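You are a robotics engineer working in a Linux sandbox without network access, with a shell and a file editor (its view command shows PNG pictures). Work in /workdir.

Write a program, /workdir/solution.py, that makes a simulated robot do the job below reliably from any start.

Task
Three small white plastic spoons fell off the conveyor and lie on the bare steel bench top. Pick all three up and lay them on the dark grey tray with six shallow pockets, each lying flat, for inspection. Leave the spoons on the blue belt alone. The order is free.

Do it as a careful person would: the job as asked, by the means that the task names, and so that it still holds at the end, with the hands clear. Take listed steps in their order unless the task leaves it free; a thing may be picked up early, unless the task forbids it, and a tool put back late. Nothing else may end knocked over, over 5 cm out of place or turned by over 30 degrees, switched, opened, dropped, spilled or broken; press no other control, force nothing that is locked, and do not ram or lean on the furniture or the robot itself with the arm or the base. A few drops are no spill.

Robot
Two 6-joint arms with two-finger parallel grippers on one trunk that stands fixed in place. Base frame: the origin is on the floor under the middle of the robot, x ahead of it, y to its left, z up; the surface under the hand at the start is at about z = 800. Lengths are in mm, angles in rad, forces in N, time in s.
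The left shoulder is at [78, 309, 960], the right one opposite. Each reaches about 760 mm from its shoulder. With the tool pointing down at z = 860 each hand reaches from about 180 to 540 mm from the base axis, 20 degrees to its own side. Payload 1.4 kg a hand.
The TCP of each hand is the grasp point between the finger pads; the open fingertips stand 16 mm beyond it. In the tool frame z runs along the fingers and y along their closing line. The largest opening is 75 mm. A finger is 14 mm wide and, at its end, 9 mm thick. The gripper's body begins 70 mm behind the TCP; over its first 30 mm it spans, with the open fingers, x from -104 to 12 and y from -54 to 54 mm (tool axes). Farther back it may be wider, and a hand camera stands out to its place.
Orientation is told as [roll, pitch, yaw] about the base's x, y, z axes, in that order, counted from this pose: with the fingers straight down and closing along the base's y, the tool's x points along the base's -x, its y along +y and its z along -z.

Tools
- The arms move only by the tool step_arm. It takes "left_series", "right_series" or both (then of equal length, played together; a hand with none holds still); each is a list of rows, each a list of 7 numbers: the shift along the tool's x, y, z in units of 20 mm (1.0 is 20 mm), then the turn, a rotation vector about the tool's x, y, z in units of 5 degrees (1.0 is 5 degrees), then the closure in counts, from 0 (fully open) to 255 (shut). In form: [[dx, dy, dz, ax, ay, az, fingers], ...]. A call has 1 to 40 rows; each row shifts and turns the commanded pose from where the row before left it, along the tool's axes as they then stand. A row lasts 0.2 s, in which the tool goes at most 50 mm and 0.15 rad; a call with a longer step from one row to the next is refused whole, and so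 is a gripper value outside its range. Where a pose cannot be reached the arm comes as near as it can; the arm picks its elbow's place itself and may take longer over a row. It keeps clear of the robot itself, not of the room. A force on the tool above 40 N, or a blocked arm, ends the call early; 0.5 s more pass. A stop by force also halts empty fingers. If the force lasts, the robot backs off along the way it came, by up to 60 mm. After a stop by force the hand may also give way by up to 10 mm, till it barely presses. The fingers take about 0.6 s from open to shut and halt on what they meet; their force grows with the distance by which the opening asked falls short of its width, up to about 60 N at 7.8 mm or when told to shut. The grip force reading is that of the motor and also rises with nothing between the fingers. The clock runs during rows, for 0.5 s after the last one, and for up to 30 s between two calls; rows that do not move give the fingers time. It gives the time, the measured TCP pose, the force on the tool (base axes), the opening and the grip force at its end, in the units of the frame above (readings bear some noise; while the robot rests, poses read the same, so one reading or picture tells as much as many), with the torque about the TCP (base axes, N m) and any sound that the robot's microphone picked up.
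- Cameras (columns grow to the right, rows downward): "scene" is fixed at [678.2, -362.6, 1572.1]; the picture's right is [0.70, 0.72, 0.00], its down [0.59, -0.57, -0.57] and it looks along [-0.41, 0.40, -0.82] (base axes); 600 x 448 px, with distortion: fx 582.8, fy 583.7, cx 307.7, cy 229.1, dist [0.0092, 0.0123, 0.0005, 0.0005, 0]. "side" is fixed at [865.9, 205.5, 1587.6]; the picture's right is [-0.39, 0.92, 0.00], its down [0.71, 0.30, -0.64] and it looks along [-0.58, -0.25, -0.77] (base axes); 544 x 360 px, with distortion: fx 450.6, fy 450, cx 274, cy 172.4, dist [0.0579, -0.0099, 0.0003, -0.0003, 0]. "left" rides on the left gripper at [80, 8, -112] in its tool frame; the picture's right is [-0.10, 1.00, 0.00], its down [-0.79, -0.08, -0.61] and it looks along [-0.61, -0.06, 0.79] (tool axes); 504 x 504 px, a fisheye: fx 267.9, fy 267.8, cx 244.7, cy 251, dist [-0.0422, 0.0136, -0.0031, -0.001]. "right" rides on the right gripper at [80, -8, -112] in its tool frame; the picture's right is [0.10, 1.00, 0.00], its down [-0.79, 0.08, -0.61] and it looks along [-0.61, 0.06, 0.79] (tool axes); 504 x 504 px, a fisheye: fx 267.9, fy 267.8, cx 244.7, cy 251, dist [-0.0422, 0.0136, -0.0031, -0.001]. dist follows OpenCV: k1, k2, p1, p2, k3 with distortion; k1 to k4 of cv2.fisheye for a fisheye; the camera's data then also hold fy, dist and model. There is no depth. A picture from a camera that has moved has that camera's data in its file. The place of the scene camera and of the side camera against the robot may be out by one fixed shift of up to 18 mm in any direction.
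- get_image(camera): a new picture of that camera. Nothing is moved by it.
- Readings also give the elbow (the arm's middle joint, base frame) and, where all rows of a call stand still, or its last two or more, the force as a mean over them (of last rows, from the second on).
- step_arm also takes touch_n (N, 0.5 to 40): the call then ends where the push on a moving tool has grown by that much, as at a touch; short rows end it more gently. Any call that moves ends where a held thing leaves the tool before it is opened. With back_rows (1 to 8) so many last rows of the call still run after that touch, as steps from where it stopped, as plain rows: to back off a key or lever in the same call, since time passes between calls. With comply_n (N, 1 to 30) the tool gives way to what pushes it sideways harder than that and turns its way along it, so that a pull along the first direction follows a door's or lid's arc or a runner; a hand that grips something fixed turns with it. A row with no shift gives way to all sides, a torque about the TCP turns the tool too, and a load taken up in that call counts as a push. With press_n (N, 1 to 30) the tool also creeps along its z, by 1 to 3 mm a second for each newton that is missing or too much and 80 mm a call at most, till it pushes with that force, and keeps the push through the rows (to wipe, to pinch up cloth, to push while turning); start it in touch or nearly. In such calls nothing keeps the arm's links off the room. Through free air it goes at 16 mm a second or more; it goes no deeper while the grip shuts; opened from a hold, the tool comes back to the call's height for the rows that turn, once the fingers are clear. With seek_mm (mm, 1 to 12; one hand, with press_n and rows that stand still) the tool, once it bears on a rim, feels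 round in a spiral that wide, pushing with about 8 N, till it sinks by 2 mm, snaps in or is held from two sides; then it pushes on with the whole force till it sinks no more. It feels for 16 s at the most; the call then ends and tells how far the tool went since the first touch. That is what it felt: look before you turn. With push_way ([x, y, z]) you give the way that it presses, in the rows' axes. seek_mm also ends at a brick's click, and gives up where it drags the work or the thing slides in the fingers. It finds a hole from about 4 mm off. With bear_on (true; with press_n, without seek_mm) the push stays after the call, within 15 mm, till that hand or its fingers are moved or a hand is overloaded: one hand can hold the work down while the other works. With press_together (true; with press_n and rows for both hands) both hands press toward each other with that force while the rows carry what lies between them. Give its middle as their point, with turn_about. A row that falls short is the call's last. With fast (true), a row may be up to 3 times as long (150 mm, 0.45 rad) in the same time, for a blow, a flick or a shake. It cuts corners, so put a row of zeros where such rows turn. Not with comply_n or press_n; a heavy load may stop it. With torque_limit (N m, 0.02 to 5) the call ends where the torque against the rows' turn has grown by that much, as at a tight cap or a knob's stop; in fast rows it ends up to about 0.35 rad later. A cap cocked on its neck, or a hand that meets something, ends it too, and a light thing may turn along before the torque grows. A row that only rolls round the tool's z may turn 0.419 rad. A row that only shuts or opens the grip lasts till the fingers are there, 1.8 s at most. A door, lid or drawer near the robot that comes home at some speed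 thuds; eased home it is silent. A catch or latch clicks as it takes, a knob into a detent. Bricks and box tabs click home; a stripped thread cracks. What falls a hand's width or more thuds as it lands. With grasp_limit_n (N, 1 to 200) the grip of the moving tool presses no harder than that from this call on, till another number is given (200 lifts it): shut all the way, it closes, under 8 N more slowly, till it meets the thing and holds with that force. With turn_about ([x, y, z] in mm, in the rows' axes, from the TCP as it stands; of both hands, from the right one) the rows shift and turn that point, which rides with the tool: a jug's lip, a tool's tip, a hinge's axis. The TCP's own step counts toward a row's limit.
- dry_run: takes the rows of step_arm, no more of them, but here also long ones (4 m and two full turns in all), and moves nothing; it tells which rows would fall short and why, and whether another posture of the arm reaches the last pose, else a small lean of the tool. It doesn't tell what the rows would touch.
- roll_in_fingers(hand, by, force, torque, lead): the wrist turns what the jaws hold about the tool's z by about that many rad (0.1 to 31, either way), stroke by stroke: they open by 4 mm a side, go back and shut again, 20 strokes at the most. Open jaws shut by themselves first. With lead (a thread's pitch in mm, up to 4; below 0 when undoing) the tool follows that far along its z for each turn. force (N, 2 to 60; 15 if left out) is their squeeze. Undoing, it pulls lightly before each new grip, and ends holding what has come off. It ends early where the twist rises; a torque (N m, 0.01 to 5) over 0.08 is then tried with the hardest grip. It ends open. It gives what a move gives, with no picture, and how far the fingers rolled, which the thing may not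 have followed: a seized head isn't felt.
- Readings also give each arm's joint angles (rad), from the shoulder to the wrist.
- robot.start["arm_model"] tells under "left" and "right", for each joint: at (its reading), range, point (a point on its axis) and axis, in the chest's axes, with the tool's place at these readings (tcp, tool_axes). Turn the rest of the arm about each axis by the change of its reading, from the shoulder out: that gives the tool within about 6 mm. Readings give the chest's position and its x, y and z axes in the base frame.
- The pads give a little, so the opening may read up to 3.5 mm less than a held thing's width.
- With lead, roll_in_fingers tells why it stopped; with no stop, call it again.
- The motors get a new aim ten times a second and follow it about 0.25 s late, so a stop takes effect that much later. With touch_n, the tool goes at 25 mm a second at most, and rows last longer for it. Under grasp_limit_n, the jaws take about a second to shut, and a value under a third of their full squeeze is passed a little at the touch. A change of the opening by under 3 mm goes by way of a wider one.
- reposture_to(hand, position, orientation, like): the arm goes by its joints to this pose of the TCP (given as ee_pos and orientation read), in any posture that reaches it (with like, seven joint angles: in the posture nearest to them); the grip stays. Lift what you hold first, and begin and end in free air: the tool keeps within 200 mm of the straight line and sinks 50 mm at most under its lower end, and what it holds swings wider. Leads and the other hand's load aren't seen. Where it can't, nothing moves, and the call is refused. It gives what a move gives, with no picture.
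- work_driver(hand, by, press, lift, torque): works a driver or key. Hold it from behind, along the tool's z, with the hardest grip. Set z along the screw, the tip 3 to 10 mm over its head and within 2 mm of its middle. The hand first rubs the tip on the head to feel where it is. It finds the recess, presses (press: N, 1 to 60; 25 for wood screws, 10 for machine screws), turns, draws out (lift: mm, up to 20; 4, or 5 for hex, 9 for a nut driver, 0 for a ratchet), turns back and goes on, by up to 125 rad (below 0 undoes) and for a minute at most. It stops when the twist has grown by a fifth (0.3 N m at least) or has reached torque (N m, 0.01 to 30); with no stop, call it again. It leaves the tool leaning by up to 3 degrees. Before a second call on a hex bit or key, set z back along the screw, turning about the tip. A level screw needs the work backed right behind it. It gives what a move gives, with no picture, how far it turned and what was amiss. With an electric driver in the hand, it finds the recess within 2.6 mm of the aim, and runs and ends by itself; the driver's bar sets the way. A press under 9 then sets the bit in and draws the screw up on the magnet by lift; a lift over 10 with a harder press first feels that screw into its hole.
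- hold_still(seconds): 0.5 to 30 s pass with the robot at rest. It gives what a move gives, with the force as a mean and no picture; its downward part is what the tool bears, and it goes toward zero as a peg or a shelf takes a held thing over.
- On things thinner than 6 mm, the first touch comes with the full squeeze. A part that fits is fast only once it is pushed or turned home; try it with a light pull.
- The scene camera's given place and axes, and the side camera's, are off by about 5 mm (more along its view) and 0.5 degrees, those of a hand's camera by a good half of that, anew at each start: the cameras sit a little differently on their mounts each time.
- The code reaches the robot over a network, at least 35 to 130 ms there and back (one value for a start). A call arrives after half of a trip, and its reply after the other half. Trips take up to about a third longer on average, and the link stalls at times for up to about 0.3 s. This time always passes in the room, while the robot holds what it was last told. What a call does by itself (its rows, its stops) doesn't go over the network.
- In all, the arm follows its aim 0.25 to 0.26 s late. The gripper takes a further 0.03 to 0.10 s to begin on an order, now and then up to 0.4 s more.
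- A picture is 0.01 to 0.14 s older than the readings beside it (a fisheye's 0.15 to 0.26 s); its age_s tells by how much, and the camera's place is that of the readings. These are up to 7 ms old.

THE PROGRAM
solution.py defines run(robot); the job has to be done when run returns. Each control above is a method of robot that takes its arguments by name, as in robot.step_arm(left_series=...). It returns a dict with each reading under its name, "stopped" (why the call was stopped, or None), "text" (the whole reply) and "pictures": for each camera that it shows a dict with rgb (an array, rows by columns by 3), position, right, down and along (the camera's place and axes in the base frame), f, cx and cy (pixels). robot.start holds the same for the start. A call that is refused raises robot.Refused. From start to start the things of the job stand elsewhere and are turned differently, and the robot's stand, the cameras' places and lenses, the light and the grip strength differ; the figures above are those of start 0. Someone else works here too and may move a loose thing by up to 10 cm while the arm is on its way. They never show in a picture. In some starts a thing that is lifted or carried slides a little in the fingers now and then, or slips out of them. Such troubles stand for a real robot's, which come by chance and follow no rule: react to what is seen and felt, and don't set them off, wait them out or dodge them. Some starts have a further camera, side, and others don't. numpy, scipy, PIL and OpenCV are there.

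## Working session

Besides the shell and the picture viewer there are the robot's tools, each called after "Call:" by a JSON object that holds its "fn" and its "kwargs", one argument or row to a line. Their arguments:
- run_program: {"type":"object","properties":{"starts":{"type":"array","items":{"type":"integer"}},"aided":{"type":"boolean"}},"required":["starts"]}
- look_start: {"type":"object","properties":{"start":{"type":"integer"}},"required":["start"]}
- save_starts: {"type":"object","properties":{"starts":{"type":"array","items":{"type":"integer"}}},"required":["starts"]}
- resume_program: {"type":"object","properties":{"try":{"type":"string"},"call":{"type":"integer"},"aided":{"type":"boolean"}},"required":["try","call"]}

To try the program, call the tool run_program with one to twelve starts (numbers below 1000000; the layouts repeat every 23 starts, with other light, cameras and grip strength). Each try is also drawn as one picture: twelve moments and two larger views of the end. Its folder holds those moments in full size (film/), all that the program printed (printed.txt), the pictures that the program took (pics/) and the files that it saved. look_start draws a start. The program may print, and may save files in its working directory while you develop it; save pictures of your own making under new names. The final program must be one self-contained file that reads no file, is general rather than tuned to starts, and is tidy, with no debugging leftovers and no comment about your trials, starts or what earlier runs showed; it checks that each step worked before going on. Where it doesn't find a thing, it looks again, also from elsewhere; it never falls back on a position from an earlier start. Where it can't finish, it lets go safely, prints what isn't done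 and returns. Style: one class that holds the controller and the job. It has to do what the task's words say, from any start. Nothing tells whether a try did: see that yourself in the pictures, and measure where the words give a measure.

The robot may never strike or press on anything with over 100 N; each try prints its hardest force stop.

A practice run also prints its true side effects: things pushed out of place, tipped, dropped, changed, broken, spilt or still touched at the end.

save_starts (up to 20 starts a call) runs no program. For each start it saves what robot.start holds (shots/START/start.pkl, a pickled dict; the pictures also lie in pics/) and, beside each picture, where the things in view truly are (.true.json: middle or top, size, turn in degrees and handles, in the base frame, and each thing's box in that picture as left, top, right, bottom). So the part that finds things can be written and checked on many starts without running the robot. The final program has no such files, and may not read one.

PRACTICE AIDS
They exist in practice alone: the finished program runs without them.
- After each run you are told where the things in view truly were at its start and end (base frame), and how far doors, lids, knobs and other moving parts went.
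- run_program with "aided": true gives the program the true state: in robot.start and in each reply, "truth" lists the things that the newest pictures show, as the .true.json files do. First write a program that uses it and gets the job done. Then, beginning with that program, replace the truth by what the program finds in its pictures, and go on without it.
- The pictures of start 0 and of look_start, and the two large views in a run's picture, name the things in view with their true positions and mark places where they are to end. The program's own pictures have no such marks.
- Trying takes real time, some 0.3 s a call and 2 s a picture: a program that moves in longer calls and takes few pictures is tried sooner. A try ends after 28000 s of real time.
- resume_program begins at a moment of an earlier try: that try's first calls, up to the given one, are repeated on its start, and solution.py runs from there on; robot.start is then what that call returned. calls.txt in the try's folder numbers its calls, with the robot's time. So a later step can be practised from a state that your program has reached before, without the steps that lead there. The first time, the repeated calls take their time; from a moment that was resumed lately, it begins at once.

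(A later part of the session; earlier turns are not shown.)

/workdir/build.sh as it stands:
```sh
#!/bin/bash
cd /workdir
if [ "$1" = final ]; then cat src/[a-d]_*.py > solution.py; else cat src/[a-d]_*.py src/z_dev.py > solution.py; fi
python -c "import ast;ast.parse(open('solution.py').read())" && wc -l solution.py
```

```bash
cd /workdir; sed -n 341,666p src/d_job.py
```

```text
                self.laid.append(spoon)
        sure = [spoon for spoon in self.laid if spoon.seated or spoon.score > SURE_SCORE]
        if len(sure) + sum(spoon.score > SURE_SCORE for spoon in self.loose) >= SPOONS:
            self.laid = sure     # a faint find counts only while a spoon is missing
        return True

    # ------------------------------------------------------------ planning

    def pocket(self, index):
        """Pose of the middle of a pocket, at the height of the rim of a spoon that lies on the ribs."""
        return self.tray @ flat_pose(*POCKETS[index], RIM_HEIGHT, 0)

    def free_pockets(self, but=None):
        """The pockets that no spoon, other than the one named, lies in or over."""
        taken = {index for spoon in self.laid if spoon is not but for index in spoon.pockets}
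        return [index for index in range(len(POCKETS)) if index not in taken]

    def strain(self, hand, place, lean, opening=OPENING):
        """How awkward it is for a hand to work at a place with this lean; infinite if it cannot."""
        clear = self.hand_clearance(tool_over(place, lean), opening) - 3 * min(self.bumps, 4)
        if clear < LEAST_CLEARANCE:
            return math.inf
        for height in (0, LOOK_HEIGHT):
            joints, reached = self.joints_for(hand, tool_over(place, lean, height))
            if not reached:
                return math.inf
        risk = max(CLEARANCE - clear, 0)
        folded = max(joints[ELBOW] - 2.5, 0)
        across_chest = max(joints[SWING] + joints[SHOULDER] - 1.95, 0)
        return 2 * folded + 6 * across_chest + 0.15 * joints[WRIST_ROLL] ** 2 + 0.15 * risk

    def best_pocket(self, hand, lean):
        """The easiest free pocket for a hand, as (strain, pocket, turn of the hand against the tray)."""
        options = []
        for index, turned in itertools.product(self.free_pockets(), (0, math.pi)):
            hides_tray = POCKETS[index, 0] * math.cos(turned) < 0
            strain = self.strain(hand, self.pocket(index) @ flat_pose(0, 0, 0, turned), lean)
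            options.append((strain + 0.15 * hides_tray, index, turned))
        return min(options, default=(math.inf, None, 0))

    def crowded(self, spoon, place, opening):
        """Whether a spoon leans on the tray, or a finger that comes down at this place would land on something."""
        feet = [place @ flat_pose(x, side * (opening / 2 + y), 0, 0)
                for x, y, side in itertools.product((-8, 8), (0, 9), (-1, 1))]
        on_spoon = any(np.linalg.norm((inverse(other.pose) @ foot)[:2, 3] / (BOWL[0] + 6, BOWL[1] + 2)) < 1
                       for other in self.loose if other is not spoon for foot in feet)
        leaning = any(self.off_tray(spoon.pose @ pose(position=point)) < -3 for point in SPOON_OUTLINE)
        return on_spoon or leaning or any(self.off_tray(foot) < 1.5 for foot in feet)

    def grips(self, spoon, pockets):
        """The ways to take a spoon, best first.  One taken by its ends, or out of reach of the pockets, is relayed."""
        by_stub = spoon.flipped or spoon.tries % 3 == 2     # upside down, a bowl has no side to hold by
        if spoon.flipped and spoon.tries < 2 and off_middle(spoon.pose) > 25:
            return []      # a pinched stub may shoot away, so that is done where there is room all round
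        grips = []
        for along, skew, opening, span, extra in STUB_GRIPS if by_stub else BOWL_GRIPS:
            if grips and not spoon.tries and grips[0].cost < extra:
                break
            for hand, turned in itertools.product(HANDS, (skew, skew + math.pi)):
                place = spoon.pose @ flat_pose(along, 0, 0, turned)
                if self.crowded(spoon, place, opening):
                    continue
                onward = {lean: pockets[hand, lean] if opening <= OPENING else math.inf for lean in LEANS}
                cost, lean = min(
                    (3 * lean + min(onward[lean], RELAY_COST) + self.strain(hand, place, lean, opening), lean)
                    for lean in LEANS)
                hides_bowl = by_stub and turned == 0
                if cost < math.inf:
                    grips.append(SimpleNamespace(
                        cost=cost + extra + 2 * hides_bowl, spoon=spoon, hand=hand, lean=lean, opening=opening,
                        span=span, by_stub=by_stub, offset=inverse(spoon.pose) @ place,
                        relay=onward[lean] > RELAY_COST))
            grips.sort(key=lambda grip: grip.cost)
        return grips

    def plan(self, spoons):
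        """A grip on that one of the spoons which leaves the least choice; None if there is none."""
        pockets = {(hand, lean): self.best_pocket(hand, lean)[0] for hand in HANDS for lean in LEANS}
        options = (self.grips(spoon, pockets) for spoon in spoons)
        choices = [grips[grips[0].spoon.tries // 2 % len(grips)] for grips in options if grips]
        return max(choices, key=lambda grip: min(grip.cost, 2.5) - 3 * grip.spoon.tries, default=None)

    def room(self, place, spoon):
        """How much bare bench a spoon would have round it at a place."""
        others = [gap(place, other.pose) - BOWL[0] for other in self.loose if other is not spoon]
        return min(others + [self.off_tray(place), clearance(self.conveyor, place[:3, 3])])

    def free_spot(self, grip):
        """A clear place in the middle of the bench, or else where the held spoon came from."""
        for y, x in itertools.product(sorted(range(-200, 201, 40), key=abs), MIDDLE):
            place = flat_pose(x, y, BENCH_Z + RIM_HEIGHT, 0)
            if self.room(place, grip.spoon) > 50 and self.strain(grip.hand, place, grip.lean) < 2:
                return place
        return grip.spoon.pose @ grip.offset

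    # ------------------------------------------------------------ picking and laying

    def find_again(self, hand, spoon, reach):
        """Measure a spoon that lies just under the fingers; False if it is not there."""
        found = match_spoon(self.look(hand), spoon.pose, spoon.flipped, reach, reach / 25)
        if found.score > SPOON_SCORE:
            spoon.pose = found.pose
        return found.score > SPOON_SCORE

    def approach(self, grip):
        """Bring the open hand over a spoon; False if a spoon on the bench no longer lies as it did."""
        hand, spoon, planned, flipped = grip.hand, grip.spoon, grip.spoon.pose, grip.spoon.flipped
        if self.arms[hand].opening != grip.opening:
            self.set_fingers(hand, grip.opening)
        if not self.travel(hand, tool_for(grip, LOOK_HEIGHT)):
            return False
        if not self.on_tray(planned):
            spoon.score = 0.0      # only this picture counts
            self.note_spoons(self.look(hand), planned[:2, 3], 50)
        turned = wrap(heading(spoon.pose) - heading(planned))
        return spoon.score > CLOSE_SCORE and spoon.flipped == flipped and abs(turned) < 0.4

    def hover(self, grip, height):
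        """Line the open fingers up just over a spoon, going by the pictures; False if that does not work."""
        for _ in range(4):
            if not (self.settle(grip.hand, tool_for(grip, height), 1.5) and self.find_again(grip.hand, grip.spoon, 9)):
                break
            if gap(tool_for(grip, height), self.tool(grip.hand)) < 3.5:
                return True
        return False

    def straddle(self, grip):
        """Set the open fingers down on either side of a spoon."""
        hand, spoon = grip.hand, grip.spoon
        for _ in range(3):
            if not self.hover(grip, AIM_HEIGHT):
                break
            # The touch tells the bench's height better than the joints do.
            spoon.pose = raised(spoon.pose, self.touch_down(hand, tool_for(grip, 0)))
            if abs(spoon.pose[2, 3] - BENCH_Z - RIM_HEIGHT) > 9 or not self.find_again(hand, spoon, 7):
                break
            if gap(tool_for(grip, 0), self.tool(hand)) < 3.5:
                return True
        return False

    def pick(self, grip):
        """Take a spoon; gives its pose in the tool's axes, or None."""
        hand, spoon = grip.hand, grip.spoon
        spoon.tries += 1
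        if not (self.approach(grip) and self.straddle(grip)):
            return None
        if grip.by_stub:
            self.pinch(hand)
        self.set_fingers(hand, 0)
        self.arms[hand].span = grip.span
        if not self.holding(hand):
            self.set_fingers(hand, grip.opening)
            return None
        self.forget(spoon)
        tool = self.tool(hand)
        centred = apply(tool, (inverse(tool) @ spoon.pose)[:3, 3] * (1, 0, 1))
        return inverse(tool) @ flat_pose(*centred, heading(tool) + math.pi * (grip.offset[0, 0] < 0))

    def put_down(self, hand, place, lean):
        """Set the held spoon down on the bench and let go."""
        if self.travel(hand, tool_over(place, lean, CARRY_HEIGHT), CARRY_HEIGHT) and self.holding(hand):
            if self.settle(hand, tool_over(place, lean, AIM_HEIGHT), 2.0):
                self.touch_down(hand, tool_over(place, lean))
        self.set_fingers(hand, self.arms[hand].span + 12)

    def lay(self, grip, held):
        """Carry the held spoon to a free pocket and let it go just over the ribs; False if that did not work."""
        hand, chosen_at, low = grip.hand, None, False

        def aim(height):
            place = self.pocket(index) @ flat_pose(0, 0, height, turned + math.pi * (held[0, 0] > 0))
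            return place @ flat_pose(STUB / 2, 0, 0, 0)

        for slack in np.linspace(1, 2, 10):     # a stiff arm may never stand quite right
            if chosen_at is None or gap(chosen_at, self.tray) > 10:
                strain, index, turned = self.best_pocket(hand, grip.lean)
                if strain == math.inf:
                    return False
                chosen_at, low = self.tray, False
                moved = self.travel(hand, aim(CARRY_HEIGHT - TRAY_HEIGHT) @ inverse(held), CARRY_HEIGHT)
            else:
                moved, low = self.settle(hand, aim(RELEASE_HEIGHT) @ inverse(held), 0.9), True
            view = self.look(hand)
            if not self.holding(hand):
                return False
            found = match_spoon(view, self.tool(hand) @ held, grip.spoon.flipped, 10, 0.3)
            if found.score > SURE_SCORE:
                held = inverse(self.tool(hand)) @ found.pose
            if not self.measure_tray(view):
                view, chosen_at = self.view_of(hand, self.tray[:2, 3], 260), None
                if not (view and self.measure_tray(view)):
                    return False
                continue
            miss = inverse(aim(RELEASE_HEIGHT)) @ self.tool(hand) @ held
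            if low and (abs(np.r_[miss[:3, 3], heading(miss)]) < slack * RELEASE_TOLERANCE).all():
                self.set_fingers(hand, OPENING)
                return True
            if not moved:
                chosen_at = None
        return False

    def transfer(self, grip):
        """Move one spoon on its way, and look at what has come of it."""
        hand, held = grip.hand, self.pick(grip)
        if held is None:
            self.look_round(hand, grip.spoon.pose[:2, 3])
            return
        if grip.relay or not self.lay(grip, held):
            if self.holding(hand):
                self.put_down(hand, self.free_spot(grip), grip.lean)
            point = self.tool(hand)[:2, 3]
            self.rise(hand, BENCH_Z + TIP + LOOK_HEIGHT)
            self.set_fingers(hand, OPENING)
            self.look_round(hand, point)
        self.checked = self.inspect_tray(hand)

    # ------------------------------------------------------------ putting right what has fallen badly

    def slide_grip(self, spoon, goal, steer):
        """The easiest way to set the fingertips on a spoon and slide it to a goal; None if there is none."""
        stances, opening = (STEER_STANCES, OPENING) if steer else (SLIDE_STANCES, SLIDE_OPENING)
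        best, least = None, math.inf
        for (lean, turned), hand in itertools.product(stances, HANDS):
            offset, cost = flat_pose(-STUB / 2 * steer, 0, 0, turned), 6 * lean
            for place in path_between(spoon.pose, goal, 50):
                if cost < least:
                    cost = max(cost, 6 * lean + self.strain(hand, place @ offset, lean, opening))
            if cost < least:
                best, least = SimpleNamespace(spoon=spoon, hand=hand, lean=lean, opening=opening, offset=offset), cost
        return best

    def slide(self, spoon, goal, steer=False):
        """Slide a spoon toward a goal under the fingertips, which can steer it too; gives the hand to look with."""
        grip, step = self.slide_grip(spoon, goal, steer), inverse(spoon.pose) @ goal
        hand = grip.hand if grip else nearer_hand(spoon.pose)
        if grip and self.approach(grip) and self.hover(grip, AIM_HEIGHT + RIM_HEIGHT):
            self.set_fingers(hand, STEER_OPENING if steer else SLIDE_OPENING)
            self.touch_down(hand, tool_for(grip, RIM_HEIGHT))
            target = spoon.pose @ step @ inverse(spoon.pose) @ self.tool(hand)
            press = dict(press_n=SLIDE_FORCE, push_way=(-target[2, :3]).tolist())     # straight down
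            for _ in range(3):
                target[2, 3] = self.tool(hand)[2, 3]
                change = self.joints_for(hand, target)[0] - self.joints(hand)
                if not self.drive(hand, change, pace=4.0, **press) or gap(target, self.tool(hand)) < 2:
                    break
        return hand

    def slide_clear(self, spoon):
        """Slide a spoon that cannot be taken where it lies to an open place toward the middle of the bench."""
        def merit(goal):
            way = [self.room(place, spoon) for place in path_between(spoon.pose, goal, 10)]
            safe = off_middle(goal) < off_middle(spoon.pose) + 5 and min(way) > min(way[0] - 2, 35)
            return safe, min(way[-1], 40) - 0.1 * gap(goal, spoon.pose) - 0.3 * off_middle(goal)

        spoon.tries += 1
        self.look_round(nearer_hand(spoon.pose), spoon.pose[:2, 3], 225)
        if spoon.score > SURE_SCORE:
            goal = max((pose(position=(far * math.cos(angle), far * math.sin(angle), 0)) @ spoon.pose
                        for far in (20, 35, 50, 75, 100) for angle in np.arange(24) * math.pi / 12), key=merit)
            hand = self.slide(spoon, goal)
            self.look_round(hand, (spoon.pose + goal)[:2, 3] / 2, 225)
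            self.checked = self.inspect_tray(hand)

    def seat(self, spoon):
        """Slide a spoon that lies askew on the tray into the nearest free pocket."""
        def effort(goal):
            return gap(goal, spoon.pose) + 40 * abs(wrap(heading(goal) - heading(spoon.pose)))

        self.nudges += 1
        spoon.pose = raised(spoon.pose, 4)
        goals = [self.pocket(index) @ flat_pose(0, 0, 0, turned) @ flat_pose(STUB / 2, 0, 0, 0)
                 for index in self.free_pockets(but=spoon) for turned in (0, math.pi)]
        if goals:
            self.checked = self.inspect_tray(self.slide(spoon, min(goals, key=effort), steer=True))

    # ------------------------------------------------------------ the whole job

    def work(self):
        surveys = 0
        for _ in range(ROUNDS):
            askew = [spoon for spoon in self.laid if not spoon.seated and self.nudges < NUDGES]
            ranked = sorted(self.loose, key=lambda spoon: 0.03 * spoon.tries - spoon.score)
            likely = [spoon for spoon in ranked[:max(SPOONS - len(self.laid), 0)]
                      if spoon.score > SURE_SCORE - 0.02 * (surveys - 1) and spoon.tries < 3 + 2 * surveys]
            clue = max((spoon for spoon in self.loose if not spoon.tries), key=lambda spoon: spoon.score, default=None)
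            if self.checked and askew:
                self.seat(askew[0])
            elif self.checked and len(self.laid) >= SPOONS:
                return
            elif self.checked and likely:
                grip = self.plan(likely)
                if grip:
                    self.transfer(grip)
                else:
                    self.slide_clear(likely[0])
            elif self.checked and clue:
                clue.tries += 1
                self.look_round(nearer_hand(clue.pose), clue.pose[:2, 3], 225)
            elif surveys < len(SURVEY_TURNS):
                self.survey(SURVEY_TURNS[surveys])
                self.checked = self.inspect_tray(HANDS[-1])
                surveys += 1
            else:
                return

    def run(self):
        try:
            self.work()
        except self.robot.Refused as refusal:
            print(f"The robot refused a move: {refusal}")
        for hand in HANDS:
            if self.holding(hand):
                self.touch_down(hand, raised(self.tool(hand), BENCH_Z + TIP - self.tool(hand)[2, 3]))
                self.set_fingers(hand, self.arms[hand].span + 12)
            self.park(hand)
        seated = sum(spoon.seated for spoon in self.laid)
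        if not self.checked:
            print("Not done: the tray could not be " + ("found." if self.tray is None else "checked."))
        elif seated >= SPOONS:
            print("Done: all three spoons lie flat in pockets of the tray.")
        else:
            print(f"Not done: {len(self.laid)} of {SPOONS} spoons lie on the tray, {seated} of them flat in a pocket.")


def run(robot):
    SpoonJob(robot).run()
```

```bash
cd /workdir; cat src/z_dev.py; cat harness_flip3.py; cat harness_drop2.py; cat ed.py; cat ends.py; cat tr2.sh; ls runs | tail -20; df -h /workdir | tail -1
```

```text
# ======== development tail: logging only
import pickle, time, functools
np.set_printoptions(precision=2, suppress=True, linewidth=200)
_LOG = []
_JOB = []
class _Proxy:
    def __init__(s, r): s._r = r; s.start = r.start; s.Refused = r.Refused; s.n = 0; _LOG.append(('start', r.start))
    def __getattr__(s, name):
        f = getattr(s._r, name)
        def g(**k):
            o = f(**k); s.n += 1
            _LOG.append((name, {a: b for a, b in o.items() if a != 'text'}))
            if o.get('stopped'): print('   STOP', s.n, o['stopped'][:150])
            if 'sound' in o.get('text', '') or 'thud' in o.get('text', ''): print('   SOUND', s.n, [l for l in o['text'].split('\n') if 'sound' in l or 'thud' in l])
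            return o
        return g
def _p(m): return '(%.1f %.1f %.1f %.0f)' % (*m[:3, 3], math.degrees(heading(m)))
def _wrap(name, show):
    if not hasattr(SpoonJob, name): return
    f = getattr(SpoonJob, name)
    def g(self, *a, **k):
        n = self.robot.n; t = time.process_time()
        o = f(self, *a, **k)
        try: txt = show(self, o, *a, **k)
        except Exception as e: txt = 'ERR %r' % e
        if txt: print('[%d-%d t%.0f cpu%.1f] %s %s' % (n, self.robot.n, self.reading['clock'], time.process_time() - t, name, txt))
        return o
    setattr(SpoonJob, name, g)
def _loose(j): return ' '.join('%s%.2f/%d%s' % (_p(s.pose), s.score, s.tries, 'F' * s.flipped) for s in j.loose)
def _laid(j): return ' '.join('%s%s%s%s' % (s.pockets, _p(inverse(j.tray) @ s.pose) if not s.seated else '', 'F' * s.flipped, '' if s.seated else 'ASKEW%.2f' % s.score) for s in j.laid)
def _err(j, h, tool): e = difference(tool, j.tool(h)); return '%s %s deg' % (e[:3].round(1), np.degrees(e[3:]).round(1))
_wrap('measure_tray', lambda j, o, v, *a, **k: '%s %s' % (v.hand, 'q%.2f n%d d%.0f %s tilt %s' % (v.tray.quality, v.tray.edges, np.linalg.norm(v.tray.frame[:3, 3]), _p(j.tray), np.degrees((v.pose @ v.tray.frame)[:2, 2]).round(1)) if o else 'none'))
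_wrap('survey', lambda j, o, *a: '%s ' % j.conveyor[0, :2] + _loose(j) + ''.join('\n     %s %s %s mount %s' % (h, np.degrees(j.arms[h].errors[:6]).round(1), j.arms[h].errors[6:].round(1), j.arms[h].mount[:3, 3].round(1)) for h in HANDS))
_wrap('note_spoons', lambda j, o, *a, **k: _loose(j))
_wrap('inspect_tray', lambda j, o, *a: '%s laid %s | %s' % (o, _laid(j), _loose(j)))
_wrap('plan', lambda j, o, *a: o and '%s %s turned %.0f lean %.0f open %.0f cost %.2f%s' % (o.hand, _p(o.spoon.pose), math.degrees(heading(o.offset)), math.degrees(o.lean), o.opening, o.cost, ' RELAY' * bool(o.relay) + ' STUB' * bool(o.by_stub)) or 'none')
_wrap('go', lambda j, o, h, t, *a, **k: '' if o else 'FAILED %s %s %s' % (h, _p(t), _err(j, h, t)))
_wrap('settle', lambda j, o, h, t, *a, **k: _err(j, h, t) + ' F %s' % j.reading[h + '_ft_force'])
_wrap('touch_down', lambda j, o, h, t, *a, **k: 'h %.1f ' % o + _err(j, h, t) + ' F %s' % j.reading[h + '_ft_force'])
_wrap('set_fingers', lambda j, o, h, w: '%s %s -> %s f %s at %s' % (h, w, j.reading[h + '_grip_width'], j.reading[h + '_grasp_force'], _p(j.tool(h))))
_wrap('pick', lambda j, o, *a: 'none' if o is None else str(o if isinstance(o, bool) else o[:3, 3].round(1)))
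_wrap('slide_grip', lambda j, o, *a: o and '%s heading %.0f lean %.0f clear %.0f' % (o.hand, math.degrees(heading(o.spoon.pose @ o.offset)), math.degrees(o.lean), j.hand_clearance(tool_for(o, 0), o.opening)) or 'none')
_wrap('route', lambda j, o, *a: len(o) > 1 and 'ROUTE ' + ' '.join(map(_p, (j.tool(a[0]), *o))))
_wrap('slide', lambda j, o, s, g, **k: '%s %s -> %s' % (o, _p(s.pose), _p(g)))
_wrap('bumped', lambda j, o, h: o and 'BUMP %s %s' % (j.reading[h + '_ft_force'], j.reading[h + '_ft_torque']))
_wrap('drive', lambda j, o, h, *a, **k: 'press_n' in k and 'PRESS %s at %s F %s' % (o, _p(j.tool(h)), j.reading[h + '_ft_force']))
_wrap('lay', lambda j, o, *a: str(o))
_match = match_spoon
def match_spoon(view, guess, *a, **k):
    o = _match(view, guess, *a, **k)
    if len(a) > 2: print('     match %.2f %s moved %s' % (o.score, _p(o.pose), _p(inverse(guess) @ o.pose)))
    return o
_look = SpoonJob.look
def _look2(self, hand, *a, **k):
    v = _look(self, hand, *a, **k); _LOG.append(('view', dict(n=self.robot.n, hand=hand, pose=v.pose, tool=self.tool(hand), tray=self.tray, mount=self.arms[hand].mount))); return v
SpoonJob.look = _look2
_drive = SpoonJob.drive
def _drive2(self, hand, change, *a, **k):
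    arm = self.arms[hand]; q = self.joints(hand); d = arm.direction.copy(); t0 = self.tool(hand)
    o = _drive(self, hand, change, *a, **k)
    _LOG.append(('drive', dict(n=self.robot.n, hand=hand, q=q, change=change, before=d, after=arm.direction.copy(), got=self.joints(hand) - q, done=o, k=k, a=a, t0=t0, t1=self.tool(hand), holding=self.holding(hand)))); return o
SpoonJob.drive = _drive2
_run = run
def run(robot):
    import io, contextlib, traceback
    out = io.StringIO()
    try:
        with contextlib.redirect_stdout(out): _run(_Proxy(robot))
    finally:
        pickle.dump(_LOG, open('log.pkl', 'wb')); open('trace.txt', 'w').write(out.getvalue()); print(out.getvalue().strip().split('\n')[-1])


# ======== practice harness: turn the spoons over first, then do the job
_rng = np.random.default_rng(2)
_work0 = SpoonJob.work
def _work(j):
    j.survey(0.0); j.checked = j.inspect_tray('right')
    for k in range(9):
        up = [s for s in j.loose if not s.flipped and s.score > SURE_SCORE]
        if not up: break
        spoon = up[0]
        opts = [(j.strain(h, spoon.pose @ flat_pose(0, 0, 0, t), l) + 6 * l, h, t, l) for h in HANDS for t in (0, math.pi) for l in (-0.5, -0.3, 0, 0.25, 0.5) if l >= 0 or spoon.pose[0, 3] < 440]
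        _, hand, turned, lean = min(opts)
        spots = [flat_pose(x, y * SIDE[hand], 805.5, 0.3 * SIDE[hand]) for x in (400, 370) for y in range(120, 400, 30)]
        at = max(spots, key=lambda p: min(j.room(p, spoon), 100) - 0.02 * abs(p[1, 3]))
        grip = SimpleNamespace(spoon=spoon, hand=hand, lean=lean, opening=OPENING, offset=flat_pose(0, 0, 0, turned))
        if j.approach(grip) and j.straddle(grip):
            j.set_fingers(hand, 0); j.forget(spoon)
            j.travel(hand, tool_over(at, 0.3, 50), 35)
            j.go(hand, tool_over(at, 1.15, _rng.uniform(48, 60)))
            j.set_fingers(hand, OPENING)
            j.go(hand, tool_over(at, 0.3, 90))
        else:
            at = spoon.pose; spoon.score -= 0.1
        j.look_round(hand, at[:2, 3] + (20, 0))
        print('DROPPED lean', lean, _loose(j))
    _work0(j)
SpoonJob.work = _work


# ======== practice harness: the first few lays let the spoon fall on or near the tray instead
_lay = SpoonJob.lay
def _lay2(j, grip, held):
    if not hasattr(j, 'rng'): j.rng = np.random.default_rng(int(abs(j.robot.start['right_ee_pos'][0] * 1000 + j.robot.start['left_ft_force'][1] * 100))); j.drops = 0; j.nl = 0
    j.nl += 1
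    if j.drops >= 3 or j.nl % 2 == 0 and j.nl > 2: return _lay(j, grip, held)
    rng = j.rng; hand = grip.hand; j.drops += 1
    for _ in range(300):
        q = rng.uniform(-1, 1, 2) * np.array(TRAY_SIZE) / 2
        if rng.random() < _EDGE:
            ax = rng.integers(2); q[ax] = rng.choice([-1, 1]) * (TRAY_SIZE[ax] / 2 + rng.uniform(-6, 14))
        p = apply(j.tray, (*q, 0))
        place = flat_pose(p[0], p[1], BENCH_Z + RIM_HEIGHT, rng.uniform(-1.5, 1.5))
        if j.strain(hand, place, grip.lean) < 1.5 and p[0] > j.tray[0, 3] - 30: break
    j.travel(hand, tool_over(place, grip.lean, rng.uniform(*_HEIGHT)), 35)
    if not j.holding(hand): return False
    j.set_fingers(hand, OPENING)
    j.nudges = 0
    print('DROPPED at tray coords', q)
    return False
_EDGE, _HEIGHT = 0.25, (20, 35)
SpoonJob.lay = _lay2
class Ed:
    def __init__(s,p): s.p=p; s.s=open(p).read()
    def rep(s,a,b,cnt=1):
        assert s.s.count(a)==cnt,(s.s.count(a),a); s.s=s.s.replace(a,b); s.save()
    def between(s,a,b,new):
        i=s.s.index(a); j=s.s.index(b,i); s.s=s.s[:i]+new+s.s[j:]; s.save()
    def save(s): open(s.p,'w').write(s.s)
A,B,C,D,Z=(Ed('src/'+n) for n in ('a_head.py','b_tray.py','c_spoon.py','d_job.py','z_dev.py'))
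"""end state of aided runs, from the last truth seen with the tray in it"""
import sys,pickle,glob,math
for pat in sys.argv[1:]:
  for r in sorted(glob.glob('runs/'+pat)):
    L=pickle.load(open(r+'/log.pkl','rb')); tr=open(r+'/trace.txt').read()
    last=[o for t,o in L if 'clock' in o][-1]
    print(r[5:], 't%.0f'%last['clock'], 'picks',tr.count('] plan '),'slides',tr.count('] slide '),'stops',tr.count('STOP'),'bumps',tr.count('BUMP'),'fail',tr.count('FAILED'),'surveys',tr.count('] survey'),'|',tr.strip().split('\n')[-1][:60])
#!/bin/bash
# trace of one run between two call numbers
sed -E 's/ cpu[0-9.]+//; s/ 805.5//g; s/; the commanded pose.*//' runs/$1/trace.txt | awk -v a=$2 -v b=$3 '{ if (match($0,/^\[[0-9]+-[0-9]+/)) { split(substr($0,2,RLENGTH-1),p,"-"); cur=p[2]+0 } if (cur>=a && cur<=b) print }' | grep -v ${X:-note_spoons} | cut -c1-${W:-150}
024_start59
024_start60
024_start61
024_start62
024_start63
024_start64
024_start65
024_start66
024_start67
025_start108
025_start114
025_start66
026_start66
027_start66
028_start66
029_start0
030_start20
031_start43
032_start0
032_start43
/dev/vda        252G  3.7G   78G   5% /
```

```bash
cd /workdir; cp -r src src_v5; ./build.sh && cat harness_flip3.py >> solution.py; cat layouts.txt | head -30
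```

```text
1346 solution.py
0 ['scene', 'right', 'left', 'side'] [286.0, 434.0, 965.7] [340.5, -196.8, 967.1] [-0.0, 0.0, 960.1] [ 678.2 -362.6 1572.1] (448, 600, 3)
     batch card [551.0, 625.0, 801.0] [127.0, 76.0, 2.0] -86.0 0
     batch tub [671.0, 305.0, 829.0] [98.0, 98.0, 57.0] -90.0 0
     bench scale [601.0, 450.0, 821.0] [140.0, 190.0, 42.0] -90.0 0
     catch tray [704.0, -171.0, 825.0] [370.0, 201.0, 50.0] -90.0 0
     plastic spoon [538.0, 152.0, 803.0] [52.0, 26.0, 6.0] -21.0 0
     plastic spoon [382.0, -265.0, 803.0] [52.0, 26.0, 6.0] 163.0 0
     plastic spoon [392.0, -158.0, 803.0] [52.0, 26.0, 6.0] 15.0 0
     sample cup [546.0, 300.0, 828.0] [84.0, 82.0, 55.0] -90.0 0
     sample tray [432.0, -23.0, 805.0] [152.0, 124.0, 11.0] -85.0 0
     scrap cup [625.0, -485.0, 828.0] [84.0, 82.0, 55.0] -90.0 0
     tub lid [671.0, 305.0, 856.0] [106.0, 106.0, 10.0] -90.0 0
1 ['scene', 'right', 'left', 'side'] [321.8, 86.0, 968.6] [303.9, -135.6, 967.7] [-0.0, -0.0, 959.9] [ 646.  -355.8 1485.3] (448, 600, 3)
     batch tub [685.0, 305.0, 829.0] [98.0, 98.0, 57.0] -90.0 0
     catch tray [654.0, -171.0, 825.0] [370.0, 201.0, 50.0] -90.0 0
     plastic spoon [303.0, 42.0, 803.0] [52.0, 26.0, 6.0] -76.0 0
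     plastic spoon [402.0, -186.0, 803.0] [52.0, 26.0, 6.0] 151.0 0
     plastic spoon [294.0, -184.0, 803.0] [52.0, 26.0, 6.0] 162.0 0
     sample cup [560.0, 300.0, 828.0] [84.0, 82.0, 55.0] -90.0 0
     sample tray [457.0, 80.0, 805.0] [152.0, 124.0, 11.0] 174.0 0
     tub lid [685.0, 305.0, 856.0] [106.0, 106.0, 10.0] -90.0 0
2 ['scene', 'right', 'left', 'side'] [305.0, 132.4, 1005.6] [245.1, -115.4, 1022.6] [0.0, 0.0, 960.2] [ 476.2  580.4 1316.7] (448, 600, 3)
     catch tray [604.0, -121.0, 825.0] [370.0, 201.0, 50.0] -90.0 0
     plastic spoon [426.0, 174.0, 803.0] [52.0, 26.0, 6.0] -16.0 0
     plastic spoon [466.0, -157.0, 803.0] [52.0, 26.0, 6.0] -73.0 0
     plastic spoon [342.0, -206.0, 803.0] [52.0, 26.0, 6.0] -46.0 0
     sample cup [535.0, 350.0, 828.0] [84.0, 82.0, 55.0] -90.0 0
     sample tray [404.0, 67.0, 805.0] [152.0, 124.0, 11.0] 170.0 0
     tub lid [660.0, 355.0, 856.0] [106.0, 106.0, 10.0] -90.0 0
3 ['scene', 'right', 'left', 'side'] [273.2, 5.4, 968.7] [331.2, -298.7, 966.9] [0.0, -0.0, 960.0] [  82.  -693.6 1369.7] (448, 600, 3)
```

Call:
{"fn": "run_program", "kwargs": {
  "starts": [0,1,2,3,4,5],
  "aided": true
}}

```text
start 0: the program ran to its end; ended at 686 s after 343 calls; force stops 0; side effects: none; picture: runs/033_start0/film.png
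truly, at the start (base frame, mm): plastic spoon middle [538.0, 152.0, 803.0], turned -21.0 degrees; sample tray middle [432.0, -23.0, 805.0], turned -85.0 degrees; plastic spoon middle [382.0, -265.0, 803.0], turned 163.0 degrees; plastic spoon middle [392.0, -158.0, 803.0], turned 15.0 degrees; tare key middle [533.0, 407.0, 836.0], slid to -0.0 (shut 0.0, open 2.0); sample cup middle [546.0, 300.0, 828.0], turned -90.0 degrees; bench scale middle [601.0, 450.0, 821.0], turned -90.0 degrees; batch card middle [551.0, 625.0, 801.0], turned -86.0 degrees; catch tray middle [704.0, -171.0, 825.0], turned -90.0 degrees; tub lid middle [671.0, 305.0, 856.0], turned -90.0 degrees; scrap cup middle [625.0, -485.0, 828.0], turned -90.0 degrees; batch tub middle [671.0, 305.0, 829.0], turned -90.0 degrees
truly, at the end (base frame, mm): plastic spoon middle [392.0, 8.0, 808.0], turned -85.0 degrees; sample tray middle [432.0, -23.0, 805.0], turned -85.0 degrees; plastic spoon middle [396.0, -62.0, 808.0], turned -83.0 degrees; plastic spoon middle [392.0, -574.0, 803.0], turned 76.0 degrees; tare key middle [533.0, 407.0, 836.0], slid to -0.0 (shut 0.0, open 2.0); sample cup middle [546.0, 300.0, 828.0], turned -90.0 degrees; bench scale middle [601.0, 450.0, 821.0], turned -90.0 degrees; scrap cup middle [625.0, -485.0, 828.0], turned -90.0 degrees
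truly, parts that move: tare key slides from 0 (shut) to 2 (open) mm: -0 at the start, -0 to -0 on the way, -0 at the end; encoder arm turns from 0 (shut) to 100 (open) degrees: -0 at the start, -0 to -0 on the way, -0 at the end; measuring wheel turns from 0 (shut) to 360 (open) degrees: -0 at the start, -0 to -0 on the way, -0 at the end; stop button slides from 0 (shut) to 4 (open) mm: -0 at the start, -0 to -0 on the way, -0 at the end; jog button slides from 0 (shut) to 4 (open) mm: -0 at the start, -0 to -0 on the way, -0 at the end; start button slides from 0 (shut) to 4 (open) mm: -0 at the start, -0 to -0 on the way, -0 at the end; speed dial turns from 0 (shut) to 120 (open) degrees: 0 at the start, 0 to 0 on the way, 0 at the end
Not done: 2 of 3 spoons lie on the tray, 2 of them flat in a pocket.

start 1: the program ran to its end; ended at 928 s after 477 calls; force stops 0; side effects: none; picture: runs/033_start1/film.png
truly, at the start (base frame, mm): plastic spoon middle [303.0, 42.0, 803.0], turned -76.0 degrees; sample tray middle [457.0, 80.0, 805.0], turned 174.0 degrees; plastic spoon middle [402.0, -186.0, 803.0], turned 151.0 degrees; plastic spoon middle [294.0, -184.0, 803.0], turned 162.0 degrees; sample cup middle [560.0, 300.0, 828.0], turned -90.0 degrees; catch tray middle [654.0, -171.0, 825.0], turned -90.0 degrees; measuring wheel middle [715.0, -6.0, 932.0], turned to -0.0 degrees (shut 0.0, open 360.0); tare key middle [547.0, 407.0, 836.0], slid to -0.0 (shut 0.0, open 2.0); encoder arm middle [731.0, 31.0, 929.0], turned to -0.0 degrees (shut 0.0, open 100.0); tub lid middle [685.0, 305.0, 856.0], turned -90.0 degrees; batch tub middle [685.0, 305.0, 829.0], turned -90.0 degrees
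truly, at the end (base frame, mm): plastic spoon middle [401.0, 268.0, 826.0], turned -164.0 degrees; sample tray middle [457.0, 80.0, 805.0], turned 174.0 degrees; plastic spoon middle [496.0, 114.0, 808.0], turned 175.0 degrees; plastic spoon middle [419.0, 45.0, 808.0], turned -6.0 degrees; tare key middle [547.0, 407.0, 836.0], slid to -0.0 (shut 0.0, open 2.0); sample cup middle [560.0, 300.0, 828.0], turned -90.0 degrees; scrap cup middle [575.0, -485.0, 828.0], turned -90.0 degrees; bench scale middle [615.0, 450.0, 821.0], turned -90.0 degrees; start button middle [572.0, -605.0, 874.0], slid to -0.0 (shut 0.0, open 4.0); tub lid middle [685.0, 305.0, 856.0], turned -90.0 degrees
truly, parts that move: measuring wheel turns from 0 (shut) to 360 (open) degrees: -0 at the start, -0 to -0 on the way, -0 at the end; tare key slides from 0 (shut) to 2 (open) mm: -0 at the start, -0 to -0 on the way, -0 at the end; encoder arm turns from 0 (shut) to 100 (open) degrees: -0 at the start, -0 to -0 on the way, -0 at the end; start button slides from 0 (shut) to 4 (open) mm: -0 at the start, -0 to -0 on the way, -0 at the end; speed dial turns from 0 (shut) to 120 (open) degrees: 0 at the start, 0 to 0 on the way, 0 at the end; stop button slides from 0 (shut) to 4 (open) mm: -0 at the start, -0 to -0 on the way, -0 at the end; pressure knob turns from 0 (shut) to 180 (open) degrees: 180 at the start, 180 to 180 on the way, 180 at the end; air shut-off valve turns from 0 (shut) to 90 (open) degrees: 90 at the start, 90 to 90 on the way, 90 at the end
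Not done: 2 of 3 spoons lie on the tray, 2 of them flat in a pocket.

start 2: the program ran to its end; ended at 666 s after 409 calls; force stops 0; side effects: none; picture: runs/033_start2/film.png
truly, at the start (base frame, mm): plastic spoon middle [426.0, 174.0, 803.0], turned -16.0 degrees; sample tray middle [404.0, 67.0, 805.0], turned 170.0 degrees; plastic spoon middle [466.0, -157.0, 803.0], turned -73.0 degrees; plastic spoon middle [342.0, -206.0, 803.0], turned -46.0 degrees; sample cup middle [535.0, 350.0, 828.0], turned -90.0 degrees; measuring wheel middle [665.0, 44.0, 932.0], turned to -0.0 degrees (shut 0.0, open 360.0); encoder arm middle [681.0, 81.0, 929.0], turned to -0.0 degrees (shut 0.0, open 100.0); tare key middle [522.0, 457.0, 836.0], slid to -0.0 (shut 0.0, open 2.0); catch tray middle [604.0, -121.0, 825.0], turned -90.0 degrees; tub lid middle [660.0, 355.0, 856.0], turned -90.0 degrees
truly, at the end (base frame, mm): plastic spoon middle [376.0, 111.0, 808.0], turned -10.0 degrees; sample tray middle [404.0, 67.0, 805.0], turned 170.0 degrees; plastic spoon middle [433.0, 23.0, 808.0], turned -11.0 degrees; plastic spoon middle [359.0, 36.0, 808.0], turned 169.0 degrees; sample cup middle [535.0, 350.0, 828.0], turned -90.0 degrees; tare key middle [522.0, 457.0, 836.0], slid to -0.0 (shut 0.0, open 2.0); scrap cup middle [518.0, -439.0, 828.0], turned -88.0 degrees; start button middle [522.0, -555.0, 874.0], slid to -0.0 (shut 0.0, open 4.0); bench scale middle [590.0, 500.0, 821.0], turned -90.0 degrees; stop button middle [522.0, -625.0, 874.0], slid to -0.0 (shut 0.0, open 4.0); tub lid middle [660.0, 355.0, 856.0], turned -90.0 degrees; speed dial middle [595.0, -555.0, 883.0], turned to 0.0 degrees (shut 0.0, open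 120.0)
truly, parts that move: measuring wheel turns from 0 (shut) to 360 (open) degrees: -0 at the start, -0 to -0 on the way, -0 at the end; encoder arm turns from 0 (shut) to 100 (open) degrees: -0 at the start, -0 to -0 on the way, -0 at the end; tare key slides from 0 (shut) to 2 (open) mm: -0 at the start, -0 to -0 on the way, -0 at the end; start button slides from 0 (shut) to 4 (open) mm: -0 at the start, -0 to -0 on the way, -0 at the end; stop button slides from 0 (shut) to 4 (open) mm: -0 at the start, -0 to -0 on the way, -0 at the end; speed dial turns from 0 (shut) to 120 (open) degrees: 0 at the start, 0 to 0 on the way, 0 at the end; direction switch turns from 0 (shut) to 60 (open) degrees: 0 at the start, 0 to 0 on the way, 0 at the end; main switch turns from 0 (shut) to 90 (open) degrees: 90 at the start, 90 to 90 on the way, 90 at the end
Done: all three spoons lie flat in pockets of the tray.

start 3: the program ran to its end; ended at 660 s after 404 calls; force stops 0; side effects: none; picture: runs/033_start3/film.png
truly, at the start (base frame, mm): plastic spoon middle [272.0, 61.0, 803.0], turned -67.0 degrees; sample tray middle [331.0, -84.0, 805.0], turned -173.0 degrees; plastic spoon middle [333.0, -265.0, 803.0], turned -106.0 degrees; plastic spoon middle [262.0, -317.0, 803.0], turned 1.0 degrees; scrap cup middle [525.0, -485.0, 828.0], turned -90.0 degrees; catch tray middle [604.0, -171.0, 825.0], turned -90.0 degrees; start button middle [522.0, -605.0, 874.0], slid to -0.0 (shut 0.0, open 4.0); sample cup middle [440.0, 300.0, 828.0], turned -90.0 degrees; scorched spoon middle [614.0, -506.0, 807.0], turned 86.0 degrees; measuring wheel middle [665.0, -6.0, 932.0], turned to -0.0 degrees (shut 0.0, open 360.0); inspection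 dish middle [645.0, -475.0, 808.0], turned -90.0 degrees; encoder arm middle [681.0, 31.0, 929.0], turned to -0.0 degrees (shut 0.0, open 100.0); speed dial middle [595.0, -605.0, 883.0], turned to 0.0 degrees (shut 0.0, open 120.0); stop button middle [522.0, -675.0, 874.0], slid to -0.0 (shut 0.0, open 4.0); tub lid middle [565.0, 305.0, 856.0], turned -90.0 degrees; batch tub middle [565.0, 305.0, 829.0], turned -90.0 degrees
truly, at the end (base frame, mm): plastic spoon middle [361.0, -42.0, 808.0], turned -174.0 degrees; sample tray middle [331.0, -84.0, 805.0], turned -173.0 degrees; plastic spoon middle [373.0, -119.0, 808.0], turned -177.0 degrees; plastic spoon middle [367.0, -78.0, 808.0], turned 10.0 degrees; tare key middle [427.0, 407.0, 836.0], slid to -0.0 (shut 0.0, open 2.0); sample cup middle [440.0, 300.0, 828.0], turned -90.0 degrees; bench scale middle [495.0, 450.0, 821.0], turned -90.0 degrees; tub lid middle [565.0, 305.0, 856.0], turned -90.0 degrees; scrap cup middle [525.0, -485.0, 828.0], turned -90.0 degrees; batch tub middle [565.0, 305.0, 829.0], turned -90.0 degrees; start button middle [522.0, -605.0, 874.0], slid to -0.0 (shut 0.0, open 4.0); batch card middle [445.0, 625.0, 801.0], turned -86.0 degrees; catch tray middle [604.0, -171.0, 825.0], turned -90.0 degrees; scorched spoon middle [614.0, -506.0, 807.0], turned 86.0 degrees; speed dial middle [595.0, -605.0, 883.0], turned to 0.0 degrees (shut 0.0, open 120.0); inspection dish middle [645.0, -475.0, 808.0], turned -90.0 degrees
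truly, parts that move: start button slides from 0 (shut) to 4 (open) mm: -0 at the start, -0 to -0 on the way, -0 at the end; measuring wheel turns from 0 (shut) to 360 (open) degrees: -0 at the start, -0 to -0 on the way, -0 at the end; encoder arm turns from 0 (shut) to 100 (open) degrees: -0 at the start, -0 to -0 on the way, -0 at the end; speed dial turns from 0 (shut) to 120 (open) degrees: 0 at the start, 0 to 0 on the way, 0 at the end; stop button slides from 0 (shut) to 4 (open) mm: -0 at the start, -0 to -0 on the way, -0 at the end; tare key slides from 0 (shut) to 2 (open) mm: -0 at the start, -0 to -0 on the way, -0 at the end; main switch turns from 0 (shut) to 90 (open) degrees: 90 at the start, 90 to 90 on the way, 90 at the end; direction switch turns from 0 (shut) to 60 (open) degrees: 0 at the start, 0 to 0 on the way, 0 at the end
Done: all three spoons lie flat in pockets of the tray.

start 4: the program ran to its end; ended at 647 s after 341 calls; force stops 0; side effects: none; picture: runs/033_start4/film.png
truly, at the start (base frame, mm): plastic spoon middle [244.0, 74.0, 803.0], turned 175.0 degrees; sample tray middle [275.0, -75.0, 805.0], turned 179.0 degrees; plastic spoon middle [392.0, -174.0, 803.0], turned 179.0 degrees; plastic spoon middle [353.0, -318.0, 803.0], turned 174.0 degrees; scrap cup middle [525.0, -485.0, 828.0], turned -90.0 degrees; catch tray middle [604.0, -171.0, 825.0], turned -90.0 degrees; start button middle [522.0, -605.0, 874.0], slid to -0.0 (shut 0.0, open 4.0); measuring wheel middle [665.0, -6.0, 932.0], turned to -0.0 degrees (shut 0.0, open 360.0); scorched spoon middle [614.0, -506.0, 807.0], turned 86.0 degrees; sample cup middle [496.0, 300.0, 828.0], turned -90.0 degrees; inspection dish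 middle [645.0, -475.0, 808.0], turned -90.0 degrees; encoder arm middle [681.0, 31.0, 929.0], turned to -0.0 degrees (shut 0.0, open 100.0); speed dial middle [595.0, -605.0, 883.0], turned to 0.0 degrees (shut 0.0, open 120.0); plastic spoon middle [717.0, -159.0, 903.0], turned -125.0 degrees; stop button middle [522.0, -675.0, 874.0], slid to -0.0 (shut 0.0, open 4.0)
truly, at the end (base frame, mm): plastic spoon middle [313.0, -80.0, 809.0], turned -160.0 degrees; sample tray middle [275.0, -75.0, 805.0], turned 179.0 degrees; plastic spoon middle [312.0, -115.0, 808.0], turned 173.0 degrees; plastic spoon middle [311.0, -37.0, 808.0], turned 179.0 degrees; tare key middle [483.0, 407.0, 836.0], slid to -0.0 (shut 0.0, open 2.0); sample cup middle [496.0, 300.0, 828.0], turned -90.0 degrees; scrap cup middle [525.0, -485.0, 828.0], turned -90.0 degrees; bench scale middle [551.0, 450.0, 821.0], turned -90.0 degrees; tub lid middle [621.0, 305.0, 856.0], turned -90.0 degrees; start button middle [522.0, -605.0, 874.0], slid to -0.0 (shut 0.0, open 4.0); batch tub middle [621.0, 305.0, 829.0], turned -90.0 degrees; batch card middle [501.0, 625.0, 801.0], turned -86.0 degrees; catch tray middle [604.0, -171.0, 825.0], turned -90.0 degrees; scorched spoon middle [614.0, -506.0, 807.0], turned 86.0 degrees
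truly, parts that move: start button slides from 0 (shut) to 4 (open) mm: -0 at the start, -0 to -0 on the way, -0 at the end; measuring wheel turns from 0 (shut) to 360 (open) degrees: -0 at the start, -0 to -0 on the way, -0 at the end; encoder arm turns from 0 (shut) to 100 (open) degrees: -0 at the start, -0 to -0 on the way, -0 at the end; speed dial turns from 0 (shut) to 120 (open) degrees: 0 at the start, 0 to 0 on the way, 0 at the end; stop button slides from 0 (shut) to 4 (open) mm: -0 at the start, -0 to -0 on the way, -0 at the end; tare key slides from 0 (shut) to 2 (open) mm: -0 at the start, -0 to -0 on the way, -0 at the end; pressure knob turns from 0 (shut) to 180 (open) degrees: 180 at the start, 180 to 180 on the way, 180 at the end
Not done: 3 of 3 spoons lie on the tray, 2 of them flat in a pocket.

start 5: the program ran to its end; ended at 578 s after 308 calls; force stops 0; side effects: none; picture: runs/033_start5/film.png
truly, at the start (base frame, mm): plastic spoon middle [470.0, 235.0, 803.0], turned 178.0 degrees; sample tray middle [431.0, 44.0, 805.0], turned 177.0 degrees; plastic spoon middle [301.0, 5.0, 803.0], turned 135.0 degrees; plastic spoon middle [428.0, -97.0, 803.0], turned 40.0 degrees; tare key middle [483.0, 507.0, 836.0], slid to -0.0 (shut 0.0, open 2.0); sample cup middle [496.0, 400.0, 828.0], turned -90.0 degrees; bench scale middle [551.0, 550.0, 821.0], turned -90.0 degrees; batch card middle [501.0, 725.0, 801.0], turned -86.0 degrees; catch tray middle [654.0, -71.0, 825.0], turned -90.0 degrees; tub lid middle [621.0, 405.0, 856.0], turned -90.0 degrees; scrap cup middle [575.0, -385.0, 828.0], turned -90.0 degrees; batch tub middle [621.0, 405.0, 829.0], turned -90.0 degrees
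truly, at the end (base frame, mm): plastic spoon middle [395.0, 47.0, 808.0], turned 176.0 degrees; sample tray middle [431.0, 44.0, 805.0], turned 177.0 degrees; plastic spoon middle [399.0, 85.0, 808.0], turned 178.0 degrees; plastic spoon middle [390.0, 7.0, 808.0], turned -4.0 degrees; sample cup middle [496.0, 400.0, 828.0], turned -90.0 degrees; tare key middle [483.0, 507.0, 836.0], slid to -0.0 (shut 0.0, open 2.0); scrap cup middle [575.0, -385.0, 828.0], turned -90.0 degrees; start button middle [572.0, -505.0, 874.0], slid to -0.0 (shut 0.0, open 4.0); tub lid middle [621.0, 405.0, 856.0], turned -90.0 degrees; bench scale middle [551.0, 550.0, 821.0], turned -90.0 degrees; batch tub middle [621.0, 405.0, 829.0], turned -90.0 degrees; stop button middle [572.0, -575.0, 874.0], slid to -0.0 (shut 0.0, open 4.0); speed dial middle [645.0, -505.0, 883.0], turned to 0.0 degrees (shut 0.0, open 120.0)
truly, parts that move: tare key slides from 0 (shut) to 2 (open) mm: -0 at the start, -0 to -0 on the way, -0 at the end; start button slides from 0 (shut) to 4 (open) mm: -0 at the start, -0 to -0 on the way, -0 at the end; stop button slides from 0 (shut) to 4 (open) mm: -0 at the start, -0 to -0 on the way, -0 at the end; speed dial turns from 0 (shut) to 120 (open) degrees: 0 at the start, 0 to 0 on the way, 0 at the end; measuring wheel turns from 0 (shut) to 360 (open) degrees: -0 at the start, -0 to -0 on the way, -0 at the end; encoder arm turns from 0 (shut) to 100 (open) degrees: -0 at the start, -0 to -0 on the way, -0 at the end; direction switch turns from 0 (shut) to 60 (open) degrees: 0 at the start, 0 to 0 on the way, 0 at the end; main switch turns from 0 (shut) to 90 (open) degrees: 90 at the start, 90 to 90 on the way, 90 at the end
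Done: all three spoons lie flat in pockets of the tray.
```

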